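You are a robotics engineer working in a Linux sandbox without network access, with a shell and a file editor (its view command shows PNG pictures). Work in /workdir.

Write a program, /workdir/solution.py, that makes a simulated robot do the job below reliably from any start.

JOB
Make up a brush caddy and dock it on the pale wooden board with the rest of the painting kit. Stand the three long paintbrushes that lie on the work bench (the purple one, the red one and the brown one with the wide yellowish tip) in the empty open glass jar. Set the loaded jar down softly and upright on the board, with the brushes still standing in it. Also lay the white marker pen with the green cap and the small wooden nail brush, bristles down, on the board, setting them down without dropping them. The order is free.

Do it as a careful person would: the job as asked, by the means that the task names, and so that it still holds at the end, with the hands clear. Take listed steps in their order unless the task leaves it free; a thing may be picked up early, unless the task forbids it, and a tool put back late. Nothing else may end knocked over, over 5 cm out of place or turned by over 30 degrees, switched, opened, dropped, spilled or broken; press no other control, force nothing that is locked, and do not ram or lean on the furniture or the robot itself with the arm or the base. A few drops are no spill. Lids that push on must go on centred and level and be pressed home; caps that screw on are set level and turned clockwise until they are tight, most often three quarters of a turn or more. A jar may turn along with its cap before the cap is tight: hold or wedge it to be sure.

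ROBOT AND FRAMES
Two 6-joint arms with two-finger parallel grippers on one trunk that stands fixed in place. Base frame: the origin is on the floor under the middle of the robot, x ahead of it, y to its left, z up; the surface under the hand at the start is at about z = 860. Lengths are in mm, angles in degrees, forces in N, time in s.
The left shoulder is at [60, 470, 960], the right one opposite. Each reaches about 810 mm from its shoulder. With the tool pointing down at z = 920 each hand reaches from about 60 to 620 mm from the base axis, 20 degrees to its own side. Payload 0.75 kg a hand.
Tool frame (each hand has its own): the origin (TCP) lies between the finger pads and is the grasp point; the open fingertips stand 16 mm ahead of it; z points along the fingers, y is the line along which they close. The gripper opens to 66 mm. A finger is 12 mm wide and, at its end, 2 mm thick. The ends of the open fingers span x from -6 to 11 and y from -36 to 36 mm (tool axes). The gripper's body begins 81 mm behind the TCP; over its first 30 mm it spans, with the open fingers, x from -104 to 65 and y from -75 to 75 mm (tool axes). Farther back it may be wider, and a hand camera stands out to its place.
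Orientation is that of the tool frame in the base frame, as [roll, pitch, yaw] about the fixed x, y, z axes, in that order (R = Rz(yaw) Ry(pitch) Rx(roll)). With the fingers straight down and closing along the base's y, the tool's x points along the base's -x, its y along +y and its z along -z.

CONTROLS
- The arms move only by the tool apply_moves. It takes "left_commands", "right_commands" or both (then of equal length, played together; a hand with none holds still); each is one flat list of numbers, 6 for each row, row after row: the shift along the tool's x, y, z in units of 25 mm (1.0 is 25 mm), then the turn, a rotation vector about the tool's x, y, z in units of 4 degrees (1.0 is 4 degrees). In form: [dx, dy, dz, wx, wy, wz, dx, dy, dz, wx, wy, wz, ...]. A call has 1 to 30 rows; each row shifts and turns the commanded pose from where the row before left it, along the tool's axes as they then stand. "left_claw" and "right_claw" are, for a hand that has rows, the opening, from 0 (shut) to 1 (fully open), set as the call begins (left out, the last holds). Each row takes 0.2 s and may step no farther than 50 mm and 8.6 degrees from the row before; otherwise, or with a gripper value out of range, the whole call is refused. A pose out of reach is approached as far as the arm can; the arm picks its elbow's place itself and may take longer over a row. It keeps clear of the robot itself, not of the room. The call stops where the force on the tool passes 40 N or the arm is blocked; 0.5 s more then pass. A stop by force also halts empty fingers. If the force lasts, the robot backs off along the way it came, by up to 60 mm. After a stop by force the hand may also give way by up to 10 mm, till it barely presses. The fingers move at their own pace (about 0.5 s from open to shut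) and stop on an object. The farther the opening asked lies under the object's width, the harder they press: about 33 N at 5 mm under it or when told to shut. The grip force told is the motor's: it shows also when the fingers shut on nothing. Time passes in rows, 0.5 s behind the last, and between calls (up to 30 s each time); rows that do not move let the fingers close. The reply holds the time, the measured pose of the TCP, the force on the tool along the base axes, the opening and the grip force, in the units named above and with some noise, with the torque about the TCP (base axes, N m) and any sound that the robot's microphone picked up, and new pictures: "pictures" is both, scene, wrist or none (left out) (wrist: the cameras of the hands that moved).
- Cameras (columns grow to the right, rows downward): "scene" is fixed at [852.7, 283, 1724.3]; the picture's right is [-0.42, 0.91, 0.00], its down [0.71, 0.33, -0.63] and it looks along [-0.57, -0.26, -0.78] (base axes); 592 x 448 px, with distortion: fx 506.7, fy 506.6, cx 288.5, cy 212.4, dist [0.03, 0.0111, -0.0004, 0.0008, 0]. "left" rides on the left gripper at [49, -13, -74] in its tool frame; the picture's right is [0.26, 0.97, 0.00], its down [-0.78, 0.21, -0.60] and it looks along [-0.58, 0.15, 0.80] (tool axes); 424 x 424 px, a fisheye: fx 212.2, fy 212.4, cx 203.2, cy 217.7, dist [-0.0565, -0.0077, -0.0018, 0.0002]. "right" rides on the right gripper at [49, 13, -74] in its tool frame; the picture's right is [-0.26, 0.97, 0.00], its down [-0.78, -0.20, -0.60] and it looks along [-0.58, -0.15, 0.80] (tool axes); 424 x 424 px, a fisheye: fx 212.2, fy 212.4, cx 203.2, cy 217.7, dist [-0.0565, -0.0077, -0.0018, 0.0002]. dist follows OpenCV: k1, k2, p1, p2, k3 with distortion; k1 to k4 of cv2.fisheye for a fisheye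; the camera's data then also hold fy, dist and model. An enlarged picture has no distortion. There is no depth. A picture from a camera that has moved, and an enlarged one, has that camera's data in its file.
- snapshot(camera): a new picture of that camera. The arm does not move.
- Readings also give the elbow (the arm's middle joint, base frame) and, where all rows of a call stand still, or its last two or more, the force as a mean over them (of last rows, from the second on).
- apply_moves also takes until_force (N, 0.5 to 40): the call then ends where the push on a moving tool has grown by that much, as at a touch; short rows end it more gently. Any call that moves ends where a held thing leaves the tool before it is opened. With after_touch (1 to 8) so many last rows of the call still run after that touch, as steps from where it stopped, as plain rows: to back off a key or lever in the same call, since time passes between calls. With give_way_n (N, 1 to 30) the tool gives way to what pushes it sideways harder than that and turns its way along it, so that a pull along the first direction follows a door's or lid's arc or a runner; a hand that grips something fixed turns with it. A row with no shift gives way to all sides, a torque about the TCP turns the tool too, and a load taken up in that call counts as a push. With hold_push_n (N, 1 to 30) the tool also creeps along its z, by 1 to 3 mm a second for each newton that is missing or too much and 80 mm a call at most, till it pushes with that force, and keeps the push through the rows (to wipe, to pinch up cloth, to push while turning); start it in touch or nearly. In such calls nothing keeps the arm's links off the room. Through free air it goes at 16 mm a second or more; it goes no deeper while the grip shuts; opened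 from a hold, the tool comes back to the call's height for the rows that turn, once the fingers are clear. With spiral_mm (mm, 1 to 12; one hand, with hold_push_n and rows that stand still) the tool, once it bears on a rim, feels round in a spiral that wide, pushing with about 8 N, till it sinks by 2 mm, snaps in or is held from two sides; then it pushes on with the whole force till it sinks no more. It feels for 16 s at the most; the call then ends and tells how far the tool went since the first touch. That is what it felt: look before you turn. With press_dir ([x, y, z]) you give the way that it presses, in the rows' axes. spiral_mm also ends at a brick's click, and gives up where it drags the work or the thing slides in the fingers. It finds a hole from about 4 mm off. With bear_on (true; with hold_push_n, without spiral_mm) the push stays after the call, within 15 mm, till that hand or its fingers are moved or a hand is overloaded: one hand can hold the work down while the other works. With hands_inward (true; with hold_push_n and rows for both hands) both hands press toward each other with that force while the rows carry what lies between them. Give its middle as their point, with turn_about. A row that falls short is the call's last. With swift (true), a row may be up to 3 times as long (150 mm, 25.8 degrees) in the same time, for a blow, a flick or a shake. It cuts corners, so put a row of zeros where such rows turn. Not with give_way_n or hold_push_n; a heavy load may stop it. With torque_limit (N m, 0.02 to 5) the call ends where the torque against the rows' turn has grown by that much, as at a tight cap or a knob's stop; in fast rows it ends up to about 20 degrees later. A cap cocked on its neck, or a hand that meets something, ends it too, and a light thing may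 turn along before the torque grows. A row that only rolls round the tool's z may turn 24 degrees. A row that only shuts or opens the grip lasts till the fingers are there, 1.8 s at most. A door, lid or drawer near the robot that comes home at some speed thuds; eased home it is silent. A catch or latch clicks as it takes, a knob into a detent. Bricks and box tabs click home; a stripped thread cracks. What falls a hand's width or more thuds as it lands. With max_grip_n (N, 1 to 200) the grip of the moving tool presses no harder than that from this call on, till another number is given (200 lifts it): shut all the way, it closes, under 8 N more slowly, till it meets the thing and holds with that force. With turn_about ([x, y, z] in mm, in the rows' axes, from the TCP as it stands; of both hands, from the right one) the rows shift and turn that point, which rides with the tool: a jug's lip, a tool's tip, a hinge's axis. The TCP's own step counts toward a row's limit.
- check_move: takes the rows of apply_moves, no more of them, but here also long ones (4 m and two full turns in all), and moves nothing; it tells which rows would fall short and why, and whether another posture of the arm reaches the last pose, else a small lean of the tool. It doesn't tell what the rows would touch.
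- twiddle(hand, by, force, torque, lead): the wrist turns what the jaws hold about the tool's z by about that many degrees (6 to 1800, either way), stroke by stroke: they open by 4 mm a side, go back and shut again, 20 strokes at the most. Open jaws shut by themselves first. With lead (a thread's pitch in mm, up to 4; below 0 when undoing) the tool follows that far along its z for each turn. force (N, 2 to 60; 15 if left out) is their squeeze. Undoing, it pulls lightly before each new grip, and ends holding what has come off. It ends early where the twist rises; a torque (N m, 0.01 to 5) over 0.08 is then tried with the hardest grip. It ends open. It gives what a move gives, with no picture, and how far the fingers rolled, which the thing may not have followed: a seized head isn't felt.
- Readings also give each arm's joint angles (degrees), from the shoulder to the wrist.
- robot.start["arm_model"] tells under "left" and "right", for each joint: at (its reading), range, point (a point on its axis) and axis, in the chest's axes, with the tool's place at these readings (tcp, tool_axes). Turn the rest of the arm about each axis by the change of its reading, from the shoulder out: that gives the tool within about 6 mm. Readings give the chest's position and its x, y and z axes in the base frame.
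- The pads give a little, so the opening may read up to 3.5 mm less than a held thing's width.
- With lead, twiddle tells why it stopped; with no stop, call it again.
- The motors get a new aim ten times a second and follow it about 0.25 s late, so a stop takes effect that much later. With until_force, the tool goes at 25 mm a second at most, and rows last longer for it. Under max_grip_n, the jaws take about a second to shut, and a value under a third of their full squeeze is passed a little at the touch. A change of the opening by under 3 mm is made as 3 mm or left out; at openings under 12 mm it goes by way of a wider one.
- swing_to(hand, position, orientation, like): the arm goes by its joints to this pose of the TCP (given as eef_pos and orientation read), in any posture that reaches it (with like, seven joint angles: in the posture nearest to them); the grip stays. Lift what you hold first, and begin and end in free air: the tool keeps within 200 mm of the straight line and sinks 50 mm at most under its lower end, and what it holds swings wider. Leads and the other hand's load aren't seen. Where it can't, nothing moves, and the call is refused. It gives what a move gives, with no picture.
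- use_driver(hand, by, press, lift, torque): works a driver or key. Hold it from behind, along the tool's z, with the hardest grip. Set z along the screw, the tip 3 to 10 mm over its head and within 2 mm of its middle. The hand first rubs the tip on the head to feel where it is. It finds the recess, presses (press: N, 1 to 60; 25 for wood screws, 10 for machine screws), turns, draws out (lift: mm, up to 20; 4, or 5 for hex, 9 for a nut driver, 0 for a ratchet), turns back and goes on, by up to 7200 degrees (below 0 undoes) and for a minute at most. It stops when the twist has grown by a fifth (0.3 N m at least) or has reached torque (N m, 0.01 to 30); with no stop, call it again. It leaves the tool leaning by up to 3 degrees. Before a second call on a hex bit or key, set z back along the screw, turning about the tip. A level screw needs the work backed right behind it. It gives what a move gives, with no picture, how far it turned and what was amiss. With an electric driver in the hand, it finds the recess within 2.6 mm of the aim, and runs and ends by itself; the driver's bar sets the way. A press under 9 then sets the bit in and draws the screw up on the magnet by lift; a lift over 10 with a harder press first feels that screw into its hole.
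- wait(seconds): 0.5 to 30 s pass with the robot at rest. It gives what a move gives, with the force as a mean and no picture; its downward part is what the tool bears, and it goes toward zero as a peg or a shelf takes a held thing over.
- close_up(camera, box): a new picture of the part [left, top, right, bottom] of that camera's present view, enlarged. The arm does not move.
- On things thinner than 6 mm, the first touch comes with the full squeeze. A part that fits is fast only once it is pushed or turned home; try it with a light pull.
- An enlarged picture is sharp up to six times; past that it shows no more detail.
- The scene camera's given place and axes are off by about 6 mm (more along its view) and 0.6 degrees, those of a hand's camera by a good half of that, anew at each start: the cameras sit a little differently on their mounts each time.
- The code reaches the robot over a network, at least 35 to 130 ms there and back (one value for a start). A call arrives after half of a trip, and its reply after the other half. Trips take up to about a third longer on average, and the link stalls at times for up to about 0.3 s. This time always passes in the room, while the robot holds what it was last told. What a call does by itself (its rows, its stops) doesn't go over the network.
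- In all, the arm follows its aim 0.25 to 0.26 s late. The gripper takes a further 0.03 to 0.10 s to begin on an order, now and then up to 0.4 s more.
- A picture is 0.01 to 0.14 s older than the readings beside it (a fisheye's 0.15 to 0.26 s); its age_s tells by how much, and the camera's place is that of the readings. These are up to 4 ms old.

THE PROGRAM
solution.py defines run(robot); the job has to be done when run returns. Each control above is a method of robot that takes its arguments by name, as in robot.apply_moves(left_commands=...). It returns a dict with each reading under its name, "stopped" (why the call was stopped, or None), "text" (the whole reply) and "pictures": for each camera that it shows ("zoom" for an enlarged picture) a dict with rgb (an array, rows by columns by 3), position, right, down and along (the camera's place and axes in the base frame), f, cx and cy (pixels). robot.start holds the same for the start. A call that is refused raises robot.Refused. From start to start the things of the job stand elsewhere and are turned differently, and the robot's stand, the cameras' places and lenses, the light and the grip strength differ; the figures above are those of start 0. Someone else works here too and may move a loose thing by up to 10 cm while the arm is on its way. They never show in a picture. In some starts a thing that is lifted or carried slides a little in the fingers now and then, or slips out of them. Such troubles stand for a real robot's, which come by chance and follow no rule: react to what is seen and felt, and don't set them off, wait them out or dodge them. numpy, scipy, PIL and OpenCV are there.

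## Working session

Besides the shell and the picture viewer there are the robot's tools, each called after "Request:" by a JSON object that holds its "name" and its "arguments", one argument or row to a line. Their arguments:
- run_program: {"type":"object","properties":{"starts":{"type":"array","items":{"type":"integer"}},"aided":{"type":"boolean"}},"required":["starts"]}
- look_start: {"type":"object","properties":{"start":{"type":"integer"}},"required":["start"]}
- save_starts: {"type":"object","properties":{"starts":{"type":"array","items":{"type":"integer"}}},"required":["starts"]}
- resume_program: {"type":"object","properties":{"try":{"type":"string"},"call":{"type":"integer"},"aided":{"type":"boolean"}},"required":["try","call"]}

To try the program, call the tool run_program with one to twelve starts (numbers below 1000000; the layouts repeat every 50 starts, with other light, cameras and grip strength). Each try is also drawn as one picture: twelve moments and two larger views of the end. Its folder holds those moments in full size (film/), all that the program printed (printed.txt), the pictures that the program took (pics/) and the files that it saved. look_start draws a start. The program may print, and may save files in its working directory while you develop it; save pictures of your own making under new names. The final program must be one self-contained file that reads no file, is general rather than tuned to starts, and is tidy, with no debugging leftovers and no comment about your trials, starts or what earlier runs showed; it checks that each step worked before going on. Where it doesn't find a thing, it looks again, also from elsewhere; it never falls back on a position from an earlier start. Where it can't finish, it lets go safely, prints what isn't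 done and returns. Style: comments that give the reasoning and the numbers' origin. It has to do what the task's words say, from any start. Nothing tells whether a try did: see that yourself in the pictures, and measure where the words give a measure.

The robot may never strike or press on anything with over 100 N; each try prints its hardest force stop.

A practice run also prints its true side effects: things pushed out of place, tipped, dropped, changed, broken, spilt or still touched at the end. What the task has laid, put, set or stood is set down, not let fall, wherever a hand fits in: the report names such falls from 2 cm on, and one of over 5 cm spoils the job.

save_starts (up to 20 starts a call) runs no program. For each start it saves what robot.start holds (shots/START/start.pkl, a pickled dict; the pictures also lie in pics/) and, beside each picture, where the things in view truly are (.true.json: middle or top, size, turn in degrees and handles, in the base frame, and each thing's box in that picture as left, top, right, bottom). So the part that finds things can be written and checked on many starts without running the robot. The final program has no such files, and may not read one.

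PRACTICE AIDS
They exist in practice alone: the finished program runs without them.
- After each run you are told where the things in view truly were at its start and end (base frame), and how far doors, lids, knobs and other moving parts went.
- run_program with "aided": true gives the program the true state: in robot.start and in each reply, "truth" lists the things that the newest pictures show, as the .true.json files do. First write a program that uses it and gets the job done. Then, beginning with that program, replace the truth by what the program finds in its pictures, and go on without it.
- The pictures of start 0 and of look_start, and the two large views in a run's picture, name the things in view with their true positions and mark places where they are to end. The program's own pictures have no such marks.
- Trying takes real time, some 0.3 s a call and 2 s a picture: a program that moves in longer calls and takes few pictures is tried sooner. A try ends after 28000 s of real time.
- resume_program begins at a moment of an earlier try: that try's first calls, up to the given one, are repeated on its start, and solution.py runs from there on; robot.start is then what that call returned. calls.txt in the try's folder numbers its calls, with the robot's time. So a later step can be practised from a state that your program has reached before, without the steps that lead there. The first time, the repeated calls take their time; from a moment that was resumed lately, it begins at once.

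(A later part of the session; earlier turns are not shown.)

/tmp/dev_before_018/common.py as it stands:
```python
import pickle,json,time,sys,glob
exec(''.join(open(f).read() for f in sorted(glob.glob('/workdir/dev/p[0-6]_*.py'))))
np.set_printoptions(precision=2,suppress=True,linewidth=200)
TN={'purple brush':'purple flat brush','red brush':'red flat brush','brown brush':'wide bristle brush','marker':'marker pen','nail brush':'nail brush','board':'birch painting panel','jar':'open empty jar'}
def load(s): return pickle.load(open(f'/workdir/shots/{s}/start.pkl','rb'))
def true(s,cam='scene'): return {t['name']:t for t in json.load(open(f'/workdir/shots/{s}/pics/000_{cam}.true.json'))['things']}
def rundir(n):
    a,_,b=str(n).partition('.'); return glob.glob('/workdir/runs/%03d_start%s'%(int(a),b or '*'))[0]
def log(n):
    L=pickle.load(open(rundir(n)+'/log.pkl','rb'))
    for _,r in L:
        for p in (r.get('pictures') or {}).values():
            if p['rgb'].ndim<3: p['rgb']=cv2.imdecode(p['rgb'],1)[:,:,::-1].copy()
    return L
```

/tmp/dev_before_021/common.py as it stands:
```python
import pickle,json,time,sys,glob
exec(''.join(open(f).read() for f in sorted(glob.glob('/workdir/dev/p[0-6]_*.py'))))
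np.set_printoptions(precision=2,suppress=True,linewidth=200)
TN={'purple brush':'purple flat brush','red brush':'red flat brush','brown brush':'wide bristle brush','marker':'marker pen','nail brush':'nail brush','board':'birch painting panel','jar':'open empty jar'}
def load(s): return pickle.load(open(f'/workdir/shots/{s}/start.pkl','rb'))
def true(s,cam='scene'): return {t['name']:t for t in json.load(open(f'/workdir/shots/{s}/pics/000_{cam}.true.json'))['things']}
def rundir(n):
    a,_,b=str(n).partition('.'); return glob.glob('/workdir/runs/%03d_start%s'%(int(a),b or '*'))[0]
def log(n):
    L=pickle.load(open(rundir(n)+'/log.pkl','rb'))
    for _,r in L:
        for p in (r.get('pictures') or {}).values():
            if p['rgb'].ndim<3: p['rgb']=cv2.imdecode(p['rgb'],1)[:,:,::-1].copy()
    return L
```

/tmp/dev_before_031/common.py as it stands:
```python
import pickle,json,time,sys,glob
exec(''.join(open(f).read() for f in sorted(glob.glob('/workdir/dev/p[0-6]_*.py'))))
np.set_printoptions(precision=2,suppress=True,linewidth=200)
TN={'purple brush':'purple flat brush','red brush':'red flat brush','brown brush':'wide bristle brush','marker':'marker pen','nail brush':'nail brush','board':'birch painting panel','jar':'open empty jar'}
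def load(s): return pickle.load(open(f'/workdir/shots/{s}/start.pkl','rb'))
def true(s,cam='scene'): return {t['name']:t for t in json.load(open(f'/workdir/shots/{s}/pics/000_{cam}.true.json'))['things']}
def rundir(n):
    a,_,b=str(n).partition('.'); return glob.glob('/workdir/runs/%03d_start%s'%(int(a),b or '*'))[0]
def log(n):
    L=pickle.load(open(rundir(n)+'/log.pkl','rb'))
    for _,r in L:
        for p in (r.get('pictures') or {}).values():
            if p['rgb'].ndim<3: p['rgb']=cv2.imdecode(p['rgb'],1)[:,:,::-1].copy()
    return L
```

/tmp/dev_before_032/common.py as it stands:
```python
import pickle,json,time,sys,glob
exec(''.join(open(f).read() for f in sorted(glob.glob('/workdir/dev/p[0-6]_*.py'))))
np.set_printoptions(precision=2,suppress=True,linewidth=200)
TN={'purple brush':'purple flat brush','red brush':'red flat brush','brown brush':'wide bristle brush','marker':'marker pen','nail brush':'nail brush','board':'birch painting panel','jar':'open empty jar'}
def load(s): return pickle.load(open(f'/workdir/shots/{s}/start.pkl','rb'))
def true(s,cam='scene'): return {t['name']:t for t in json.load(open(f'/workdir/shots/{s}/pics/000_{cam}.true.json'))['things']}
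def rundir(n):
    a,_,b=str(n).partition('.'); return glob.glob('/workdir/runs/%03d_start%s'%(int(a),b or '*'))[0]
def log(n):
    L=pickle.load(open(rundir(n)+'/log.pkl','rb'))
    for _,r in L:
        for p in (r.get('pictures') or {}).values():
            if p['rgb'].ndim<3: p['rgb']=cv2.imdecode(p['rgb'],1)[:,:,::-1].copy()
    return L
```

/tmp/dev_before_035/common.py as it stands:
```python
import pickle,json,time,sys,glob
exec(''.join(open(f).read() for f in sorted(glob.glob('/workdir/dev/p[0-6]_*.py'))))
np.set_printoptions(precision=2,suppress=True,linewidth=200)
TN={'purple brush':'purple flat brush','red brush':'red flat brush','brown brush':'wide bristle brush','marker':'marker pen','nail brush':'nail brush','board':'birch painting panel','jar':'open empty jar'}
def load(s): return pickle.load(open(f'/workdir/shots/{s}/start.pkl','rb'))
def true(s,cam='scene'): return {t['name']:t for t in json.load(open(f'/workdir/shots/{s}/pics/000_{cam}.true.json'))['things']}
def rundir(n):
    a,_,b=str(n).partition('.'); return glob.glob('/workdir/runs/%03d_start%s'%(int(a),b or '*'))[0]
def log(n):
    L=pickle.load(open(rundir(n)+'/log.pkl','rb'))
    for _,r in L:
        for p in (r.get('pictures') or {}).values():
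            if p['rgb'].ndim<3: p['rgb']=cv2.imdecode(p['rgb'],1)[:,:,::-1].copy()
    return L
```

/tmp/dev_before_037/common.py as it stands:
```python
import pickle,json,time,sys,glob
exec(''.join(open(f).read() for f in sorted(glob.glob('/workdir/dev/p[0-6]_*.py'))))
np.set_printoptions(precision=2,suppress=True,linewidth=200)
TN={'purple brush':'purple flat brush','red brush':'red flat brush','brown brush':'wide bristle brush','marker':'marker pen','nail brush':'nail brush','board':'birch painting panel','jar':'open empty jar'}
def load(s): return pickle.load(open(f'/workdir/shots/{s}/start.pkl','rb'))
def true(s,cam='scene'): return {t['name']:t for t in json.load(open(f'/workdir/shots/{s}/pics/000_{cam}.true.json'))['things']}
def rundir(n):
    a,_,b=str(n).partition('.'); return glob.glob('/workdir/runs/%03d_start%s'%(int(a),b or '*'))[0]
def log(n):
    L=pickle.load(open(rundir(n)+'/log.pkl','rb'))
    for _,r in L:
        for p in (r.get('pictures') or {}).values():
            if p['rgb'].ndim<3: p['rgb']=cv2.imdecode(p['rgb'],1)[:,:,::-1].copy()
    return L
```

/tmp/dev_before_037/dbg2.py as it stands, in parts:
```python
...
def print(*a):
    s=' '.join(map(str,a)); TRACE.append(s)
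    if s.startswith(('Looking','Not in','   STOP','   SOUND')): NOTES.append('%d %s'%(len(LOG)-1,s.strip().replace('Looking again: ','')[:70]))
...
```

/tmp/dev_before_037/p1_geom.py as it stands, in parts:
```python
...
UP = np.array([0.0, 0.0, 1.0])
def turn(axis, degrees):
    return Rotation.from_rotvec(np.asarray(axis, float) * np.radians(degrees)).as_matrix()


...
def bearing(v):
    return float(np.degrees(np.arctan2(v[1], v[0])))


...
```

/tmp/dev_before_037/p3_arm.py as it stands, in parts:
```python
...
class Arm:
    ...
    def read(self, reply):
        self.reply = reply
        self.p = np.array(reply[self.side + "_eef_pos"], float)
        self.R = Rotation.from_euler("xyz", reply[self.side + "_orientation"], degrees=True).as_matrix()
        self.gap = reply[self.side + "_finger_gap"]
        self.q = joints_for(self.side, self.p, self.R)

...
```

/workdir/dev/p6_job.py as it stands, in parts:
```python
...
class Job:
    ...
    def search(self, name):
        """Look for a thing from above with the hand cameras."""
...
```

```bash
cd /workdir && cat dev/p2_vision.py
```

```text
# -------------------------------------------------------------------- things

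BENCH_Z = 860.0
BOARD_HEIGHT, JAR_HEIGHT = 18.0, 86.0
JAR_RADIUS, RIM_RADIUS, MOUTH_RADIUS = 33.5, 28.0, 23.0


def rod(*stations):
    """Outline from (distance along the thing, width) pairs."""
    s = np.array(stations, float)
    return np.vstack([s * [1, 0.5], s[::-1] * [1, -0.5]])


def slab(length, width, corner):
    """Outline of a rectangle with rounded corners."""
    a = np.radians(np.concatenate([np.linspace(k, k + 90, 5) for k in (0, 90, 180, 270)]))
    signs = np.repeat([[1, 1], [-1, 1], [-1, -1], [1, -1]], 5, axis=0)
    return signs * [length / 2 - corner, width / 2 - corner] + corner * np.column_stack([np.cos(a), np.sin(a)])


def circle(radius):
    return slab(2 * radius, 2 * radius, radius)


def cylinder(first, last, radius=9):
    """Points on the ends of a cylinder that lies along x."""
    return np.array([(x, y, radius + z) for x in (first, last) for y, z in circle(radius)])


# Shapes in mm, measured in rectified close-ups; +x runs to the bristles or to the cap.
# cue: the map it shows in. level: height of the outline that is matched, above its support.
# enough: the score that confirms it in a close-up. near: the same from just above it, where less of it shows.
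# grip: the point that the fingers take, `ahead` of the TCP; it is `width` thick, and they come `gap` apart.
# spare: how much higher than that it can still be held.
# hue: (R - G, B - G) of a handle, in logs, against the bench.
HANDLE = dict(cue="thin", level=5, height=10, enough=0.6, near=0.5, ahead=11, width=9, gap=34, spare=2.5)
THINGS = {
    "board": dict(cue="wood", level=BOARD_HEIGHT, height=BOARD_HEIGHT, enough=0.4, near=0.35,
                  outline=slab(180, 130, 1)),
    "jar": dict(cue="glass", level=JAR_HEIGHT - 1, height=JAR_HEIGHT, enough=0.45, near=0.22,
                outline=circle(JAR_RADIUS), grip=(0, 0, 83), ahead=7, width=2 * RIM_RADIUS, gap=66, spare=7),
    "nail brush": dict(cue="wood", level=32, height=34, enough=0.5, near=0.4, outline=slab(95, 36, 12),
                       grip=(0, 0, 25), ahead=7, width=36, gap=62, spare=3),
    "marker": dict(cue="green", level=9, height=18, enough=0.55, near=0.35, outline=rod((-67.5, 18), (67.5, 18)),
                   grip=(2, 0, 9), ahead=7, width=18, gap=42, spare=4),
    "purple brush": dict(HANDLE, grip=(20, 0, 5), hue=(0.22, 0.17), outline=rod(
        (-103, 3.5), (-45, 9), (-10, 10), (45, 9.5), (83, 14), (103, 16))),
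    "red brush": dict(HANDLE, grip=(26, 0, 5), hue=(0.56, 0.1), outline=rod(
        (-97, 2.5), (-45, 7), (0, 9.5), (50, 9), (82, 13), (97, 14))),
    "brown brush": dict(HANDLE, grip=(18, 0, 5), hue=(0.22, -0.25), outline=rod(
        (-99.5, 3), (-35, 9.5), (30, 9.5), (66, 14), (90, 22), (99.5, 18))),
}
BRUSHES = ["purple brush", "red brush", "brown brush"]
HANGING_LEAN = 5        # of a brush that is held on end, away from the hand


def hanging(azimuth):
    """The direction from the tip to the bristles of a brush that is held on end."""
    return turn(heading(azimuth + 90), HANGING_LEAN) @ UP


class Sighting:
    """Where a thing was seen: `p` is the point of its support under its middle."""

    def __init__(self, name, p, yaw=0.0, score=0.0):
        self.name, self.p, self.yaw, self.score = name, np.asarray(p, float), float(yaw), float(score)
        self.lead = 0.0         # how much better a brush fits this way round than end for end

    def place(self, points):
        """Points of the thing's own frame in the base frame."""
        points = np.atleast_2d(np.asarray(points, float))
        return self.p + points @ turn(UP, self.yaw)[:, :points.shape[1]].T

    def body(self, margin=0.0):
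        """Corners of the prism that holds the thing, `margin` wider all round."""
        outline = THINGS[self.name]["outline"]
        foot = self.place(outline + margin * np.sign(outline))
        return np.vstack([foot, foot + UP * THINGS[self.name]["height"]])

    def ring(self, height, scale=1.0):
        """Points about 5 mm apart along the outline, `height` above the support."""
        corners = THINGS[self.name]["outline"] * scale
        corners = np.vstack([corners, corners[:1]])
        run = np.append(0, np.cumsum(np.linalg.norm(np.diff(corners, axis=0), axis=1)))
        steps = np.arange(0, run[-1], 5)
        return self.place(np.column_stack([np.interp(steps, run, c) for c in corners.T])) + UP * height

    def surface(self):
        """Points on the thing's sides and top."""
        top = THINGS[self.name]["height"]
        return np.vstack([self.ring(z) for z in np.arange(top, 0, -15)] + [self.ring(top, s) for s in (0.3, 0.65)])

    def inset(self, points):
        """How far the outermost of the points lies inside this thing's rectangle, seen from above."""
        own = (np.atleast_2d(points) - self.p) @ turn(UP, self.yaw)
        return (THINGS[self.name]["outline"].max(0) - np.abs(own[:, :2])).min()


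# -------------------------------------------------------------------- seeing

UNSURE = 0.35       # the cue's value at a point out of sight, which speaks neither for a thing nor against it


def ramp(values, low, high):
    return np.clip((values - low) / (high - low), 0, 1).astype(np.float32)


def disc(pixels):
    size = int(round(pixels)) | 1
    return cv2.getStructuringElement(cv2.MORPH_ELLIPSE, (size, size))


def filled(shape, outlines):
    """Outlines (in pixels) drawn into a 0/1 image."""
    image = np.zeros(shape, np.uint8)
    for outline in outlines:
        cv2.fillPoly(image, [np.round(np.asarray(outline) * 16).astype(np.int32)], 1, shift=4)
    return image


def hull(points):
    return cv2.convexHull(np.asarray(points, np.float32))[:, 0]


class View:
    """A picture with its camera. `hidden` are convex bodies that block the view."""

    def __init__(self, picture, hidden=()):
        self.camera = picture
        self.position = np.asarray(picture["position"], float)
        self.axes = np.column_stack([picture[k] for k in ("right", "down", "along")])
        self.rgb = np.asarray(picture["rgb"], np.float32)
        shape = self.rgb.shape[:2]
        self.clear = 1 - filled(shape, [hull(self.project(body)) for body in hidden])
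        if picture.get("model") == "fisheye":
            # The lens draws a circle as wide as the picture; the corners stay black.
            v, u = np.indices(shape)
            self.clear[np.hypot(u - shape[1] / 2, v - shape[0] / 2) > shape[0] / 2 - 5] = 0
        self.white = np.ones(3, np.float32)
        colours, seen = self.sample(self.grid(np.array([430, 0, BENCH_Z]), (220, 600), 5))
        if seen.sum() > 20:
            # The pale blue bench is the brightest thing in blue; only shining wood comes near, and that is redder.
            colours = colours[seen & (colours[..., 2] > 0.8 * np.percentile(colours[seen, 2], 97))]
            warmth = colours[:, 0] / colours[:, 2]
            self.white = np.median(colours[warmth < np.percentile(warmth, 10) + 0.1], axis=0)

    def without(self, bodies):
        """The same view with more bodies blocking it."""
        view = copy.copy(self)
        view.clear = self.clear & ~filled(self.clear.shape, [hull(self.project(body)) for body in bodies])
        return view

    def project(self, points):
        c = self.camera
        x, y, z = np.moveaxis((np.asarray(points, float) - self.position) @ self.axes, -1, 0)
        if c.get("model") == "fisheye":
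            k, r = c["dist"], np.hypot(x, y) + 1e-9
            t = np.minimum(np.arctan2(r, z), 1.5)
            scale = t * (1 + k[0] * t**2 + k[1] * t**4 + k[2] * t**6 + k[3] * t**8) / r
            x, y = x * scale, y * scale
        else:
            x, y = x / np.maximum(z, 1), y / np.maximum(z, 1)
            if c.get("dist") is not None:
                k, r2 = c["dist"], np.minimum(x * x + y * y, 2)
                scale = 1 + k[0] * r2 + k[1] * r2**2 + k[4] * r2**3
                x, y = (x * scale + 2 * k[2] * x * y + k[3] * (r2 + 2 * x * x),
                        y * scale + k[2] * (r2 + 2 * y * y) + 2 * k[3] * x * y)
        return np.stack([c["cx"] + c["f"] * x, c["cy"] + c.get("fy", c["f"]) * y], -1)

    @staticmethod
    def grid(centre, half, mm, axes=np.eye(3)):
        """Points of a plane about `centre`: columns along axes[:, 0], rows along axes[:, 1]."""
        nu, nv = (int(round(h / mm)) for h in half)
        v, u = np.mgrid[-nv:nv + 1, -nu:nu + 1] * float(mm)
        return centre + u[..., None] * axes[:, 0] + v[..., None] * axes[:, 1]

    def sample(self, points, mm=0.0):
        """Colours (1 is the bench's) at a grid of points, and which of the points are in sight."""
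        at = np.clip(self.project(points), -5, 2000).astype(np.float32)
        rgb = self.rgb
        middle = points[points.shape[0] // 2, points.shape[1] // 2]
        pixels = mm * self.camera["f"] / np.linalg.norm(middle - self.position)
        if pixels > 1.5:                # a coarse grid would skip thin lines
            rgb = cv2.GaussianBlur(rgb, (0, 0), 0.35 * pixels)
        colours = cv2.remap(rgb, at[..., 0], at[..., 1], cv2.INTER_LINEAR, borderMode=cv2.BORDER_REPLICATE)
        seen = cv2.remap(self.clear, at[..., 0], at[..., 1], cv2.INTER_NEAREST) > 0
        return (colours + 4) / self.white, seen

    def cast(self, points, through, normal=UP):
        """Where the camera's rays through the points meet a plane."""
        rays = np.asarray(points, float) - self.position
        return self.position + rays * ((through - self.position) @ normal / (rays @ normal))[..., None]


def bare(view, points, mm=0.0):
    """Which points of a grid show the bench and nothing else."""
    colours, seen = view.sample(points, mm)
    return seen & (colours.min(-1) > 0.7) & (np.ptp(colours, axis=-1) < 0.12)


def surroundings(colours, pixels):
    """The colours with every dark feature narrower than `pixels` painted over."""
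    smooth = cv2.GaussianBlur(colours, (0, 0), 0.8)
    return cv2.morphologyEx(smooth, cv2.MORPH_CLOSE, np.ones((int(pixels) | 1,) * 2, np.uint8))


def cue_map(cue, view, points, mm):
    """How much each point of a grid looks like a kind of thing: 0 to 1, UNSURE where it can't be told."""
    colours, seen = view.sample(points, mm)
    r, g, b = np.moveaxis(np.log(colours), -1, 0)
    if cue == "thin":       # brushes keep under 0.6 of the light in some channel, shadows over 0.85
        backdrop = surroundings(colours, 28 / mm)
        likeness, sure = ramp((colours / backdrop).min(-1), 0.85, 0.6), backdrop[..., 1] > 0.45
    elif cue == "green":
        likeness, sure = ramp(g - np.maximum(r, b), 0.06, 0.22), True
    elif cue == "wood":
        # The brighter wood looks, the less of its colour is left: a third under a sheen, a fifth if overexposed.
        gain = 1 + 2 * ramp(r, -0.2, 0.15) + 3 * ramp(view.white.min(), 250, 258) * ramp(g, -0.1, -0.03)
        likeness = ramp((r - b) * gain, 0.12, 0.3) * ramp((g - b) * gain, 0.05, 0.15)
        # Dark wood may be a side in the shade or the floor beyond the bench.
        likeness, sure = likeness * (1 - (1 - UNSURE) * ramp(r, -0.45, -0.7)), True
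    elif cue == "lines":    # the edges of glass refract into lines a millimetre wide
        grey = np.clip(128 + 70 * g, 0, 255).astype(np.uint8)
        fine = np.abs(grey / 70 - cv2.medianBlur(grey, int(4 / mm) | 1) / 70)
        likeness, sure = ramp(cv2.GaussianBlur(fine, (0, 0), 0.8 / mm), 0.02, 0.1), True
    else:                   # glass, twice: the bench seen through it is grey, and its edges are narrow dark lines
        grey = ramp((colours / surroundings(colours, 100 / mm)).mean(-1), 0.92, 0.72) * ramp(g, -1.3, -0.95)
        dark = ramp((colours / surroundings(colours, 14 / mm)).mean(-1), 0.95, 0.8)
        likeness = np.dstack([grey, dark]) * ramp(colours.max(-1) / colours.min(-1), 1.4, 1.2)[..., None]
        seen, sure = seen[..., None], True
    return np.where(seen & sure, likeness, UNSURE).astype(np.float32)


def edge_field(image, faint):
    """Edges as vectors at twice their angle, so that it doesn't matter which side is the brighter.

    Their length nears 1 where the slope per pixel is well over `faint`."""
    down, right = np.gradient(cv2.GaussianBlur(image.astype(np.float32), (0, 0), 1), axis=(0, 1))
    slope = np.atleast_3d(right + 1j * down)
    field = (slope**2).sum(-1) / ((np.abs(slope)**2).sum(-1) + faint**2)
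    return np.dstack([field.real, field.imag]).astype(np.float32)


def edge_map(view, points, mm, faint=0.06):
    """The sharp edges on a grid of points; shadows and wood grain change by under 0.03 a mm."""
    colours, seen = view.sample(points, mm)
    return edge_field(np.log(colours + 0.05), faint * mm) * seen[..., None]


def glass_edges(view, points, mm):
    """Edges as faint as those of glass, less those of the dark brushes, which would pass for a side of the jar."""
    dark = (view.sample(points, mm)[0][..., 1] < 0.4).astype(np.uint8)
    broad = cv2.dilate(cv2.morphologyEx(dark, cv2.MORPH_OPEN, disc(3.5 / mm)), disc(7 / mm))
    return edge_map(view, points, mm, 0.02) * (1 - broad)[..., None]


def wood_edges(view, points, mm):
    """The sharp edges that have wood on one side at least."""
    wood = (cue_map("wood", view, points, mm) > 0.3).astype(np.uint8)
    return edge_map(view, points, mm) * cv2.dilate(wood, disc(5 / mm))[..., None]


def change_map(view, before, points, tint=0.0):
    """How much a grid of points differs from an earlier view, the hand's soft shadows aside.

    What is looked for is dark, and may not show against a dark ground with at least that tint."""
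    (now, seen), (then, seen_then) = view.sample(points), before.sample(points)
    change = cv2.GaussianBlur(np.log((now + 0.05) / (then + 0.05)), (0, 0), 1)
    # A shadow dims all colours alike, by a fifth at most.
    likeness = np.maximum(ramp(np.abs(change).max(-1), 0.18, 0.4), ramp(np.ptp(change, axis=-1), 0.1, 0.25))
    alike = (then[..., 1] < 0.45) & (np.ptp(then, axis=-1) >= tint)
    likeness = np.where(alike, np.maximum(likeness, UNSURE), likeness)
    return np.where(seen & seen_then, likeness, UNSURE).astype(np.float32)


class Sheet:
    """A sheet through `centre`, on which bodies are drawn as the camera sees them. It is level unless given axes."""

    def __init__(self, view, centre, size, mm, axes=np.eye(3)):
        self.view, self.centre, self.mm, self.half, self.axes = view, centre, mm, int(size / mm), axes

    def draw(self, *bodies, convex=True):
        shadows = (self.view.cast(body, self.centre, self.axes[:, 2]) - self.centre for body in bodies)
        outlines = [shadow @ self.axes[:, :2] / self.mm + self.half for shadow in shadows]
        return filled((2 * self.half + 1,) * 2, map(hull, outlines) if convex else outlines)

    def stencil(self, parts, body, beyond=None):
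        """Weights that sum to 1 over the parts and to -1 over a 7 mm band round them, off the body."""
        band = cv2.dilate(np.max(parts, axis=0), disc(17 / self.mm)) & ~body
        gaps = [band] if beyond is None else [band, beyond]
        return sum(sign * mask / max(mask.sum(), 1) / len(masks)
                   for sign, masks in ((1.0, parts), (-1.0, gaps)) for mask in masks)

    @staticmethod
    def outline(body):
        """Weights for an edge map along a drawn body's outline."""
        field = edge_field(body, 0.25)
        return field / max(np.linalg.norm(field, axis=-1).sum(), 1)

    def hoop(self, middle, inner, outer):
        """A level ring between two radii, drawn."""
        inside, outside = (self.draw(Sighting("jar", middle).place(circle(radius))) for radius in (inner, outer))
        return outside & ~inside

    def cropped(self, weights):
        dv, du = np.abs(np.argwhere(weights)[:, :2] - self.half).max(0, initial=1)
        return weights[self.half - dv:self.half + dv + 1, self.half - du:self.half + du + 1].astype(np.float32)

    def scores(self, stencils, reach, cue_of):
        """The best score, and the stencil that gave it, for each shift within `reach` (x, y in mm)."""
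        stencils = [self.cropped(weights) for weights in stencils]
        reach = np.round(np.broadcast_to(reach, 2) / self.mm).astype(int)
        half = reach + np.max([s.shape[1::-1] for s in stencils], axis=0) // 2
        cue = cue_of(View.grid(self.centre, half * self.mm, self.mm, self.axes))
        scores = []
        for weights in stencils:
            v, u = (np.array(cue.shape[:2]) - weights.shape[:2]) // 2 - reach[::-1]
            scores.append(cv2.matchTemplate(cue[v:cue.shape[0] - v, u:cue.shape[1] - u], weights, cv2.TM_CCORR))
        return np.max(scores, axis=0), np.argmax(scores, axis=0)

    def peak(self, scores):
        """The index of the best score and the shift that it stands for."""
        v, u = np.unravel_index(scores.argmax(), scores.shape)
        return (v, u), self.axes[:, :2] @ [u - scores.shape[1] // 2, v - scores.shape[0] // 2] * self.mm


def jar_bodies(foot):
    """The jar's neck and its belly."""
    def rings(*layers):
        return np.vstack([Sighting("jar", foot + UP * z).place(circle(radius)) for radius, z in layers])

    return rings((RIM_RADIUS, JAR_HEIGHT - 1), (29, 68)), rings((29, 70), (33.3, 59), (33.3, 8), (29.5, 1))


def wood_on_wood(thing):
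    """The nail brush has the board's colour; there only its outline shows."""
    return thing.name == "nail brush" and thing.p[2] > BENCH_Z


def stencil_of(sheet, thing):
    """The stencil of a thing of the job at a supposed place."""
    outline, level = THINGS[thing.name]["outline"], THINGS[thing.name]["level"]

    def layer(height, shape=outline):
        return thing.place(shape) + UP * height

    if thing.name in BRUSHES:   # weighted by length, not by area, or the slender end would hardly count
        body = cv2.dilate(sheet.draw(layer(1), layer(5), layer(9), convex=False), disc(3 / sheet.mm))
        core = sheet.draw(layer(level), convex=False)
        lengths = [sheet.draw(layer(level, rod((x, 30), (x + 35, 30)))) for x in range(-105, 105, 35)]
        return sheet.stencil([core & length for length in lengths], body)
    if thing.name == "marker":  # its green plug and cap, less what the white barrel hides of them
        plug, barrel, cap = (sheet.draw(thing.place(cylinder(*ends))) for ends in ((-66, -58), (-58, 23), (23, 68)))
        camera = (sheet.view.position - thing.p) @ heading(thing.yaw)
        parts = [plug & ~(barrel * (camera > -58)), cap & ~(barrel * (camera < 23))]
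        return sheet.stencil(parts, parts[0] | parts[1])
    if thing.name == "jar":     # greyest at its foot, unless that mirrors the light; then its lines have to do
        body = sheet.draw(*jar_bodies(thing.p))
        lines = [sheet.hoop(thing.p + UP * level, MOUTH_RADIUS - 1, RIM_RADIUS), sheet.hoop(thing.p + UP * 3, 24, 32),
                 body & ~cv2.erode(body, disc(9 / sheet.mm))]
        foot = sheet.draw(layer(3, circle(30)))
        return np.dstack([0.5 * sheet.stencil([foot, body], body), sheet.stencil(lines, body)])
    # The nail brush's wood ends 16 mm above its support, where its bristles begin.
    body = sheet.draw(np.vstack([layer(16 if thing.name == "nail brush" else 0), layer(level)]))
    if wood_on_wood(thing):
        return 1.5 * sheet.outline(body)    # its edges are faint: a true match gets two thirds
    return sheet.stencil([body & ~cv2.erode(body, disc(24 / sheet.mm))], body)


def scan(view, name, near, reach, yaws, mm, count=1, axes=np.eye(3)):
    """The best matches of a thing within `reach` (mm along the two level axes) of `near`, at the given yaws."""
    kind = THINGS[name]
    sheet = Sheet(view, near + UP * kind["level"], 1.25 * kind["outline"].max() + 1.5 * kind["level"] + 15, mm, axes)
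    stencils = [stencil_of(sheet, Sighting(name, near, yaw)) for yaw in yaws]
    if wood_on_wood(Sighting(name, near)):
        scores, which = sheet.scores(stencils, reach, lambda points: wood_edges(view, points, mm))
    else:
        scores, which = sheet.scores(stencils, reach, lambda points: cue_map(kind["cue"], view, points, mm))
    found = []
    for _ in range(count):
        at, shift = sheet.peak(scores)
        found.append(Sighting(name, near + shift, yaws[which[at]], scores[at]))
        # Rule out this match, and the same streak matched farther along itself.
        zone = rod((-150, 22), (150, 22)) if name in BRUSHES else circle(35)
        gone = (found[-1].place(zone) - near) @ axes[:, :2] / mm + np.array(scores.shape[::-1]) // 2
        scores[filled(scores.shape, [gone]) > 0] = -1
    return found


def fit_rim(view, jar, reach):
    """The jar fitted in a close-up, by the fine lines of its neck and outline."""
    sheet = Sheet(view, jar.p + UP * (JAR_HEIGHT - 1), 150, 0.7)
    body = sheet.draw(*jar_bodies(jar.p))
    # The neck has a second ring where it meets the shoulder; left out, that one could pass for the rim.
    rings = sheet.hoop(sheet.centre, MOUTH_RADIUS, RIM_RADIUS) | sheet.hoop(jar.p + UP * 72, 24, 29)
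    stencil = sheet.stencil([rings, body & ~cv2.erode(body, disc(6 / sheet.mm))], body)
    scores, _ = sheet.scores([stencil], reach, lambda points: cue_map("lines", view, points, sheet.mm))
    at, shift = sheet.peak(scores)
    return Sighting("jar", jar.p + shift, 0, scores[at])


def fit_tip(view, tip, azimuth, reach, before=None):
    """How far a hanging brush's tip appears from `tip`, at that height, and the score of the match.

    It is looked for within `reach`, along the line of sight and across it: as a change
    from an earlier view if one is given, else as a dark streak against the bench."""
    def cue_of(points):
        return change_map(view, before, points, 0.08) if before else cue_map("thin", view, points, sheet.mm)

    sheet = Sheet(view, tip, 130, 0.7, turn(UP, bearing(tip - view.position)))
    stencils = []
    for swing in range(-15, 16, 5):
        along = turn(unit(view.position - tip), swing) @ hanging(azimuth)
        axes = np.array([along, unit(np.cross(along, view.position - tip))])
        point, shaft, body, beyond = (sheet.draw(tip + rod(*stations) @ axes) for stations in (
            [(1, 1.5), (20, 2)], [(20, 2), (60, 4)], [(-2, 6), (60, 13), (85, 14)], [(-22, 3), (-3, 3)]))
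        stencils.append(sheet.stencil([point, shaft], body, beyond))
    scores, _ = sheet.scores(stencils, reach, cue_of)
    at, shift = sheet.peak(scores)
    return shift, scores[at]


def fit_fingers(view, before, p, R, gap, reach):
    """How far the open fingers appear from where they are read, at their height, and the score."""
    sheet = Sheet(view, p + R[:, 2] * FINGER_TIP, 200, 0.7)
    pieces = [sheet.draw(p + body @ R.T) for body in finger_bodies(gap)]
    stencil = sheet.stencil([pieces[k] for k in FINGER_ENDS], np.max(pieces, axis=0))
    scores, _ = sheet.scores([stencil], reach, lambda points: change_map(view, before, points))
    at, shift = sheet.peak(scores)
    return shift, scores[at]


def fit_mount(view, p, R, mirror):
    """How far a hand camera sits from its given place (tool axes; up to 10 mm), told by its own open fingertips."""
    # The fingers as the left camera sees them, cast onto the plane of their tips: x and y in the tool frame.
    outlines = [(8.3, -33.5), (-2, -33.5), (-60, -53), (-5.3, -70)], [(8.3, 33.5), (-2, 33.5), (-59, 70), (-0.3, 70)]
    normal, moment = np.zeros((3, 3)), np.zeros(3)
    for outline in outlines:
        corners = p + np.array([(x, y * mirror, FINGER_TIP) for x, y in outline]) @ R.T
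        tip = corners[:2].mean(0)
        sheet = Sheet(view, tip, 22, 0.3, R)
        stencil = sheet.outline(sheet.draw(corners))
        scores, _ = sheet.scores([stencil], 14, lambda points: edge_map(view, points, sheet.mm))
        at, shift = sheet.peak(scores)
        if scores[at] < 0.5:
            return np.zeros(3)
        # The camera lies where the two lines of sight cross, if they are laid through the true tips.
        ray = unit(tip + shift - view.position)
        across = np.eye(3) - np.outer(ray, ray)
        normal, moment = normal + across, moment + across @ tip
    return (np.linalg.solve(normal, moment) - view.position) @ R


def fit_jar(view, jar, reach):
    """The jar fitted from the side by a hand camera; its size tells how far off it is."""
    ahead = unit(at_height(jar.p - view.position, 0))
    sheet = Sheet(view, jar.p + UP * 40, 120, 0.8, np.column_stack([np.cross(UP, ahead), UP, ahead]))
    neck = jar.p + UP * 80
    stencils, poses = [], list(product(range(-reach, reach + 1, 2), (-5, -2.5, 0, 2.5, 5)))
    for depth, roll in poses:       # the hand may be rolled by some degrees more than it reads
        bodies = (neck + ahead * depth + (body - neck) @ turn(ahead, roll).T for body in jar_bodies(jar.p))
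        stencils.append(sheet.outline(sheet.draw(*bodies)))
    scores, which = sheet.scores(stencils, reach, lambda points: glass_edges(view, points, sheet.mm))
    at, shift = sheet.peak(scores)
    return Sighting("jar", jar.p + ahead * poses[which[at]][0] + shift, 0, scores[at])


def strip(view, brush):
    """Colours and cue on a strip along a brush, in 1 mm steps: 25 rows across it, 191 columns along."""
    points = view.grid(brush.p + UP * 5, (125, 30), 1, turn(UP, brush.yaw))
    return view.sample(points)[0][18:-18, 30:-30], cue_map("thin", view, points, 1)[18:-18, 30:-30]


def refine(view, rough, reach=8, swing=4, mm=1.0):
    """A rough sighting fitted more closely. A brush is also tried end for end."""
    yaws = rough.yaw + np.linspace(-swing, swing, 2 * int(swing) + 1)
    if rough.name not in BRUSHES:
        fit = scan(view, rough.name, rough.p, reach, yaws, mm)[0]
        if wood_on_wood(fit):   # the marker's edges may pass for its sides, but the marker is not wood
            fit.score -= np.mean(cue_map("wood", view, fit.ring(32, 0.6)[:, None], mm) < 0.2)
        return fit
    fits = [scan(view, rough.name, rough.p, reach, yaws + flip, mm)[0] for flip in (0, 180)]
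    for fit in fits:        # the head is the wider end; a pencil has no wider end
        cue = strip(view, fit)[1]
        fit.score += 0.4 * (cue[:, -30:].mean() - cue[:, :30].mean()) - hue_error(view, fit)
    worse, best = sorted(fits, key=lambda fit: fit.score)
    best.lead = best.score - worse.score
    return best


def hue_error(view, brush):
    """How badly the colour of a streak's handle suits the brush that it is taken for."""
    colours, cue = (a[10:15, 40:130] for a in strip(view, brush))
    if np.sum(cue > 0.5) < 20:
        return 1.0
    r, g, b = np.log(colours[cue > 0.5].mean(0))
    hue = np.array([r - g, b - g]) / max(-g, 0.3)       # per unit of darkness, so that blur doesn't matter
    errors = {name: np.linalg.norm(hue - THINGS[name]["hue"]) for name in BRUSHES}
    # Light and camera shift a hue by up to 0.2; the three handles lie 0.35 or more apart.
    # Taking one of them for another does no harm, as they are much alike in shape, so that counts half.
    least = min(errors.values())
    return max(least - 0.2, 0) + (errors[brush.name] - least) / 2


# The part of the bench that the two arms cover: its middle and its half sizes.
WORK_MIDDLE, WORK_HALF = np.array([450.0, 0.0, BENCH_Z]), (280, 560)


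def candidates(view, name):
    """The likeliest places of a thing anywhere on the bench, the best first."""
    if name in BRUSHES:         # a coarse match may lie far along the streak
        rough = scan(view, name, WORK_MIDDLE, WORK_HALF, np.arange(0, 360, 4), 2.5, count=6)
        fits = [refine(view, streak, reach=45, swing=3, mm=1.5) for streak in rough]
    else:
        yaws = {"jar": [0], "marker": np.arange(0, 360, 6)}.get(name, np.arange(0, 180, 8))
        rough = scan(view, name, WORK_MIDDLE, WORK_HALF, yaws, 2.5, count=5)
        fits = [refine(view, thing, swing=0 if name == "jar" else 6, mm=1.5) for thing in rough]
    return sorted(fits, key=lambda fit: -fit.score)[:4]


def clutter(view):
    """Points that may lie inside something tall: columns that hide the bench all the way from its level up.

    Nearer than x = 300 the bench may end. The pigment jars, the tallest things, are 115 mm high."""
    feet = view.grid(np.array([550.0, 0.0, BENCH_Z]), (250, 650), 10)
    solid, points = True, []
    for height in range(0, 121, 10):
        colours, seen = view.sample(feet + UP * height, 4)
        solid = solid & seen & ((colours.min(-1) < 0.75) | (np.ptp(colours, axis=-1) > 0.15))
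        if height in (40, 60, 80, 100, 120):
            points.append(feet[solid] + UP * height)
    return np.vstack(points)
```

```bash
cd /workdir && cat > /tmp/a.py <<'E'
exec(open('dev/common.py').read())
import re
for d in sorted(glob.glob('runs/037_*')):
    T=open(d+'/trace.txt').read().split('\n')
    L=pickle.load(open(d+'/log.pkl','rb'))
    cam=np.array(L[0][1]['pictures']['scene']['position'])
    out=[]
    for i,l in enumerate(T):
        if ' gauge ->' in l:
            n=int(l.split()[0])
            jar=None
            for k in range(n,-1,-1):
                for t in L[k][1].get('truth') or []:
                    if t['name']=='open empty jar': jar=np.array(t['centre'])
                if jar is not None: break
            R=turn(UP,bearing(jar-cam))
            for m in T[i+1:]:
                if 'aim_at_jar' in m: break
                if 'fit_tip' in m:
                    v=np.array(re.search(r'\[(.*)\]',m).group(1).split(),float); out.append('(%d %d %s)'%(*(v@R)[:2].round(),m.split()[-1]))
            out.append('|')
    print(d[-3:],' '.join(out))
E
python3 /tmp/a.py
```

```text
567 (-5 0 0.92) (1 0 0.95) | (-4 0 1.00) (1 -1 1.00) | (35 -2 0.64) (14 7 0.92) (-3 -6 0.49) |
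580 (-2 2 1.00) (-1 1 0.99) | (-4 10 1.00) (1 -1 0.82) | (-1 2 1.00) (-1 1 0.91) |
603 (1 3 1.00) (0 -1 0.83) | (0 3 0.99) (0 -1 0.99) | (-4 -2 0.97) (0 1 0.90) |
614 (7 6 1.00) (0 -1 1.00) | (8 4 1.00) (-1 0 1.00) | (-2 0 1.00) (2 1 0.99) |
625 (0 -1 1.00) (0 -1 1.00) | (-4 -1 1.00) (-1 -1 0.97) | (-6 1 1.00) (1 1 0.98) |
636 (-1 -3 1.00) (-1 1 1.00) | (-4 -3 1.00) (-1 1 1.00) | (0 -4 0.83) (1 -4 0.74) (31 -6 0.80) (-1 0 0.90) |
658 (-8 -3 1.00) (0 -1 1.00) | (-7 -2 0.99) (-1 -1 1.00) | (0 2 1.00) (-3 0 1.00) |
669 (4 -1 1.00) (-1 0 1.00) | (-6 4 1.00) (-1 0 1.00) | (-6 4 1.00) (-1 -1 1.00) |
671 (2 0 1.00) (-2 -1 0.84) | (-1 1 1.00) (-1 1 0.93) | (-3 2 1.00) (0 -1 1.00) |
682 (1 2 1.00) (-2 -1 1.00) | (6 3 1.00) (-3 1 1.00) | (-2 0 1.00) (0 0 1.00) |
```

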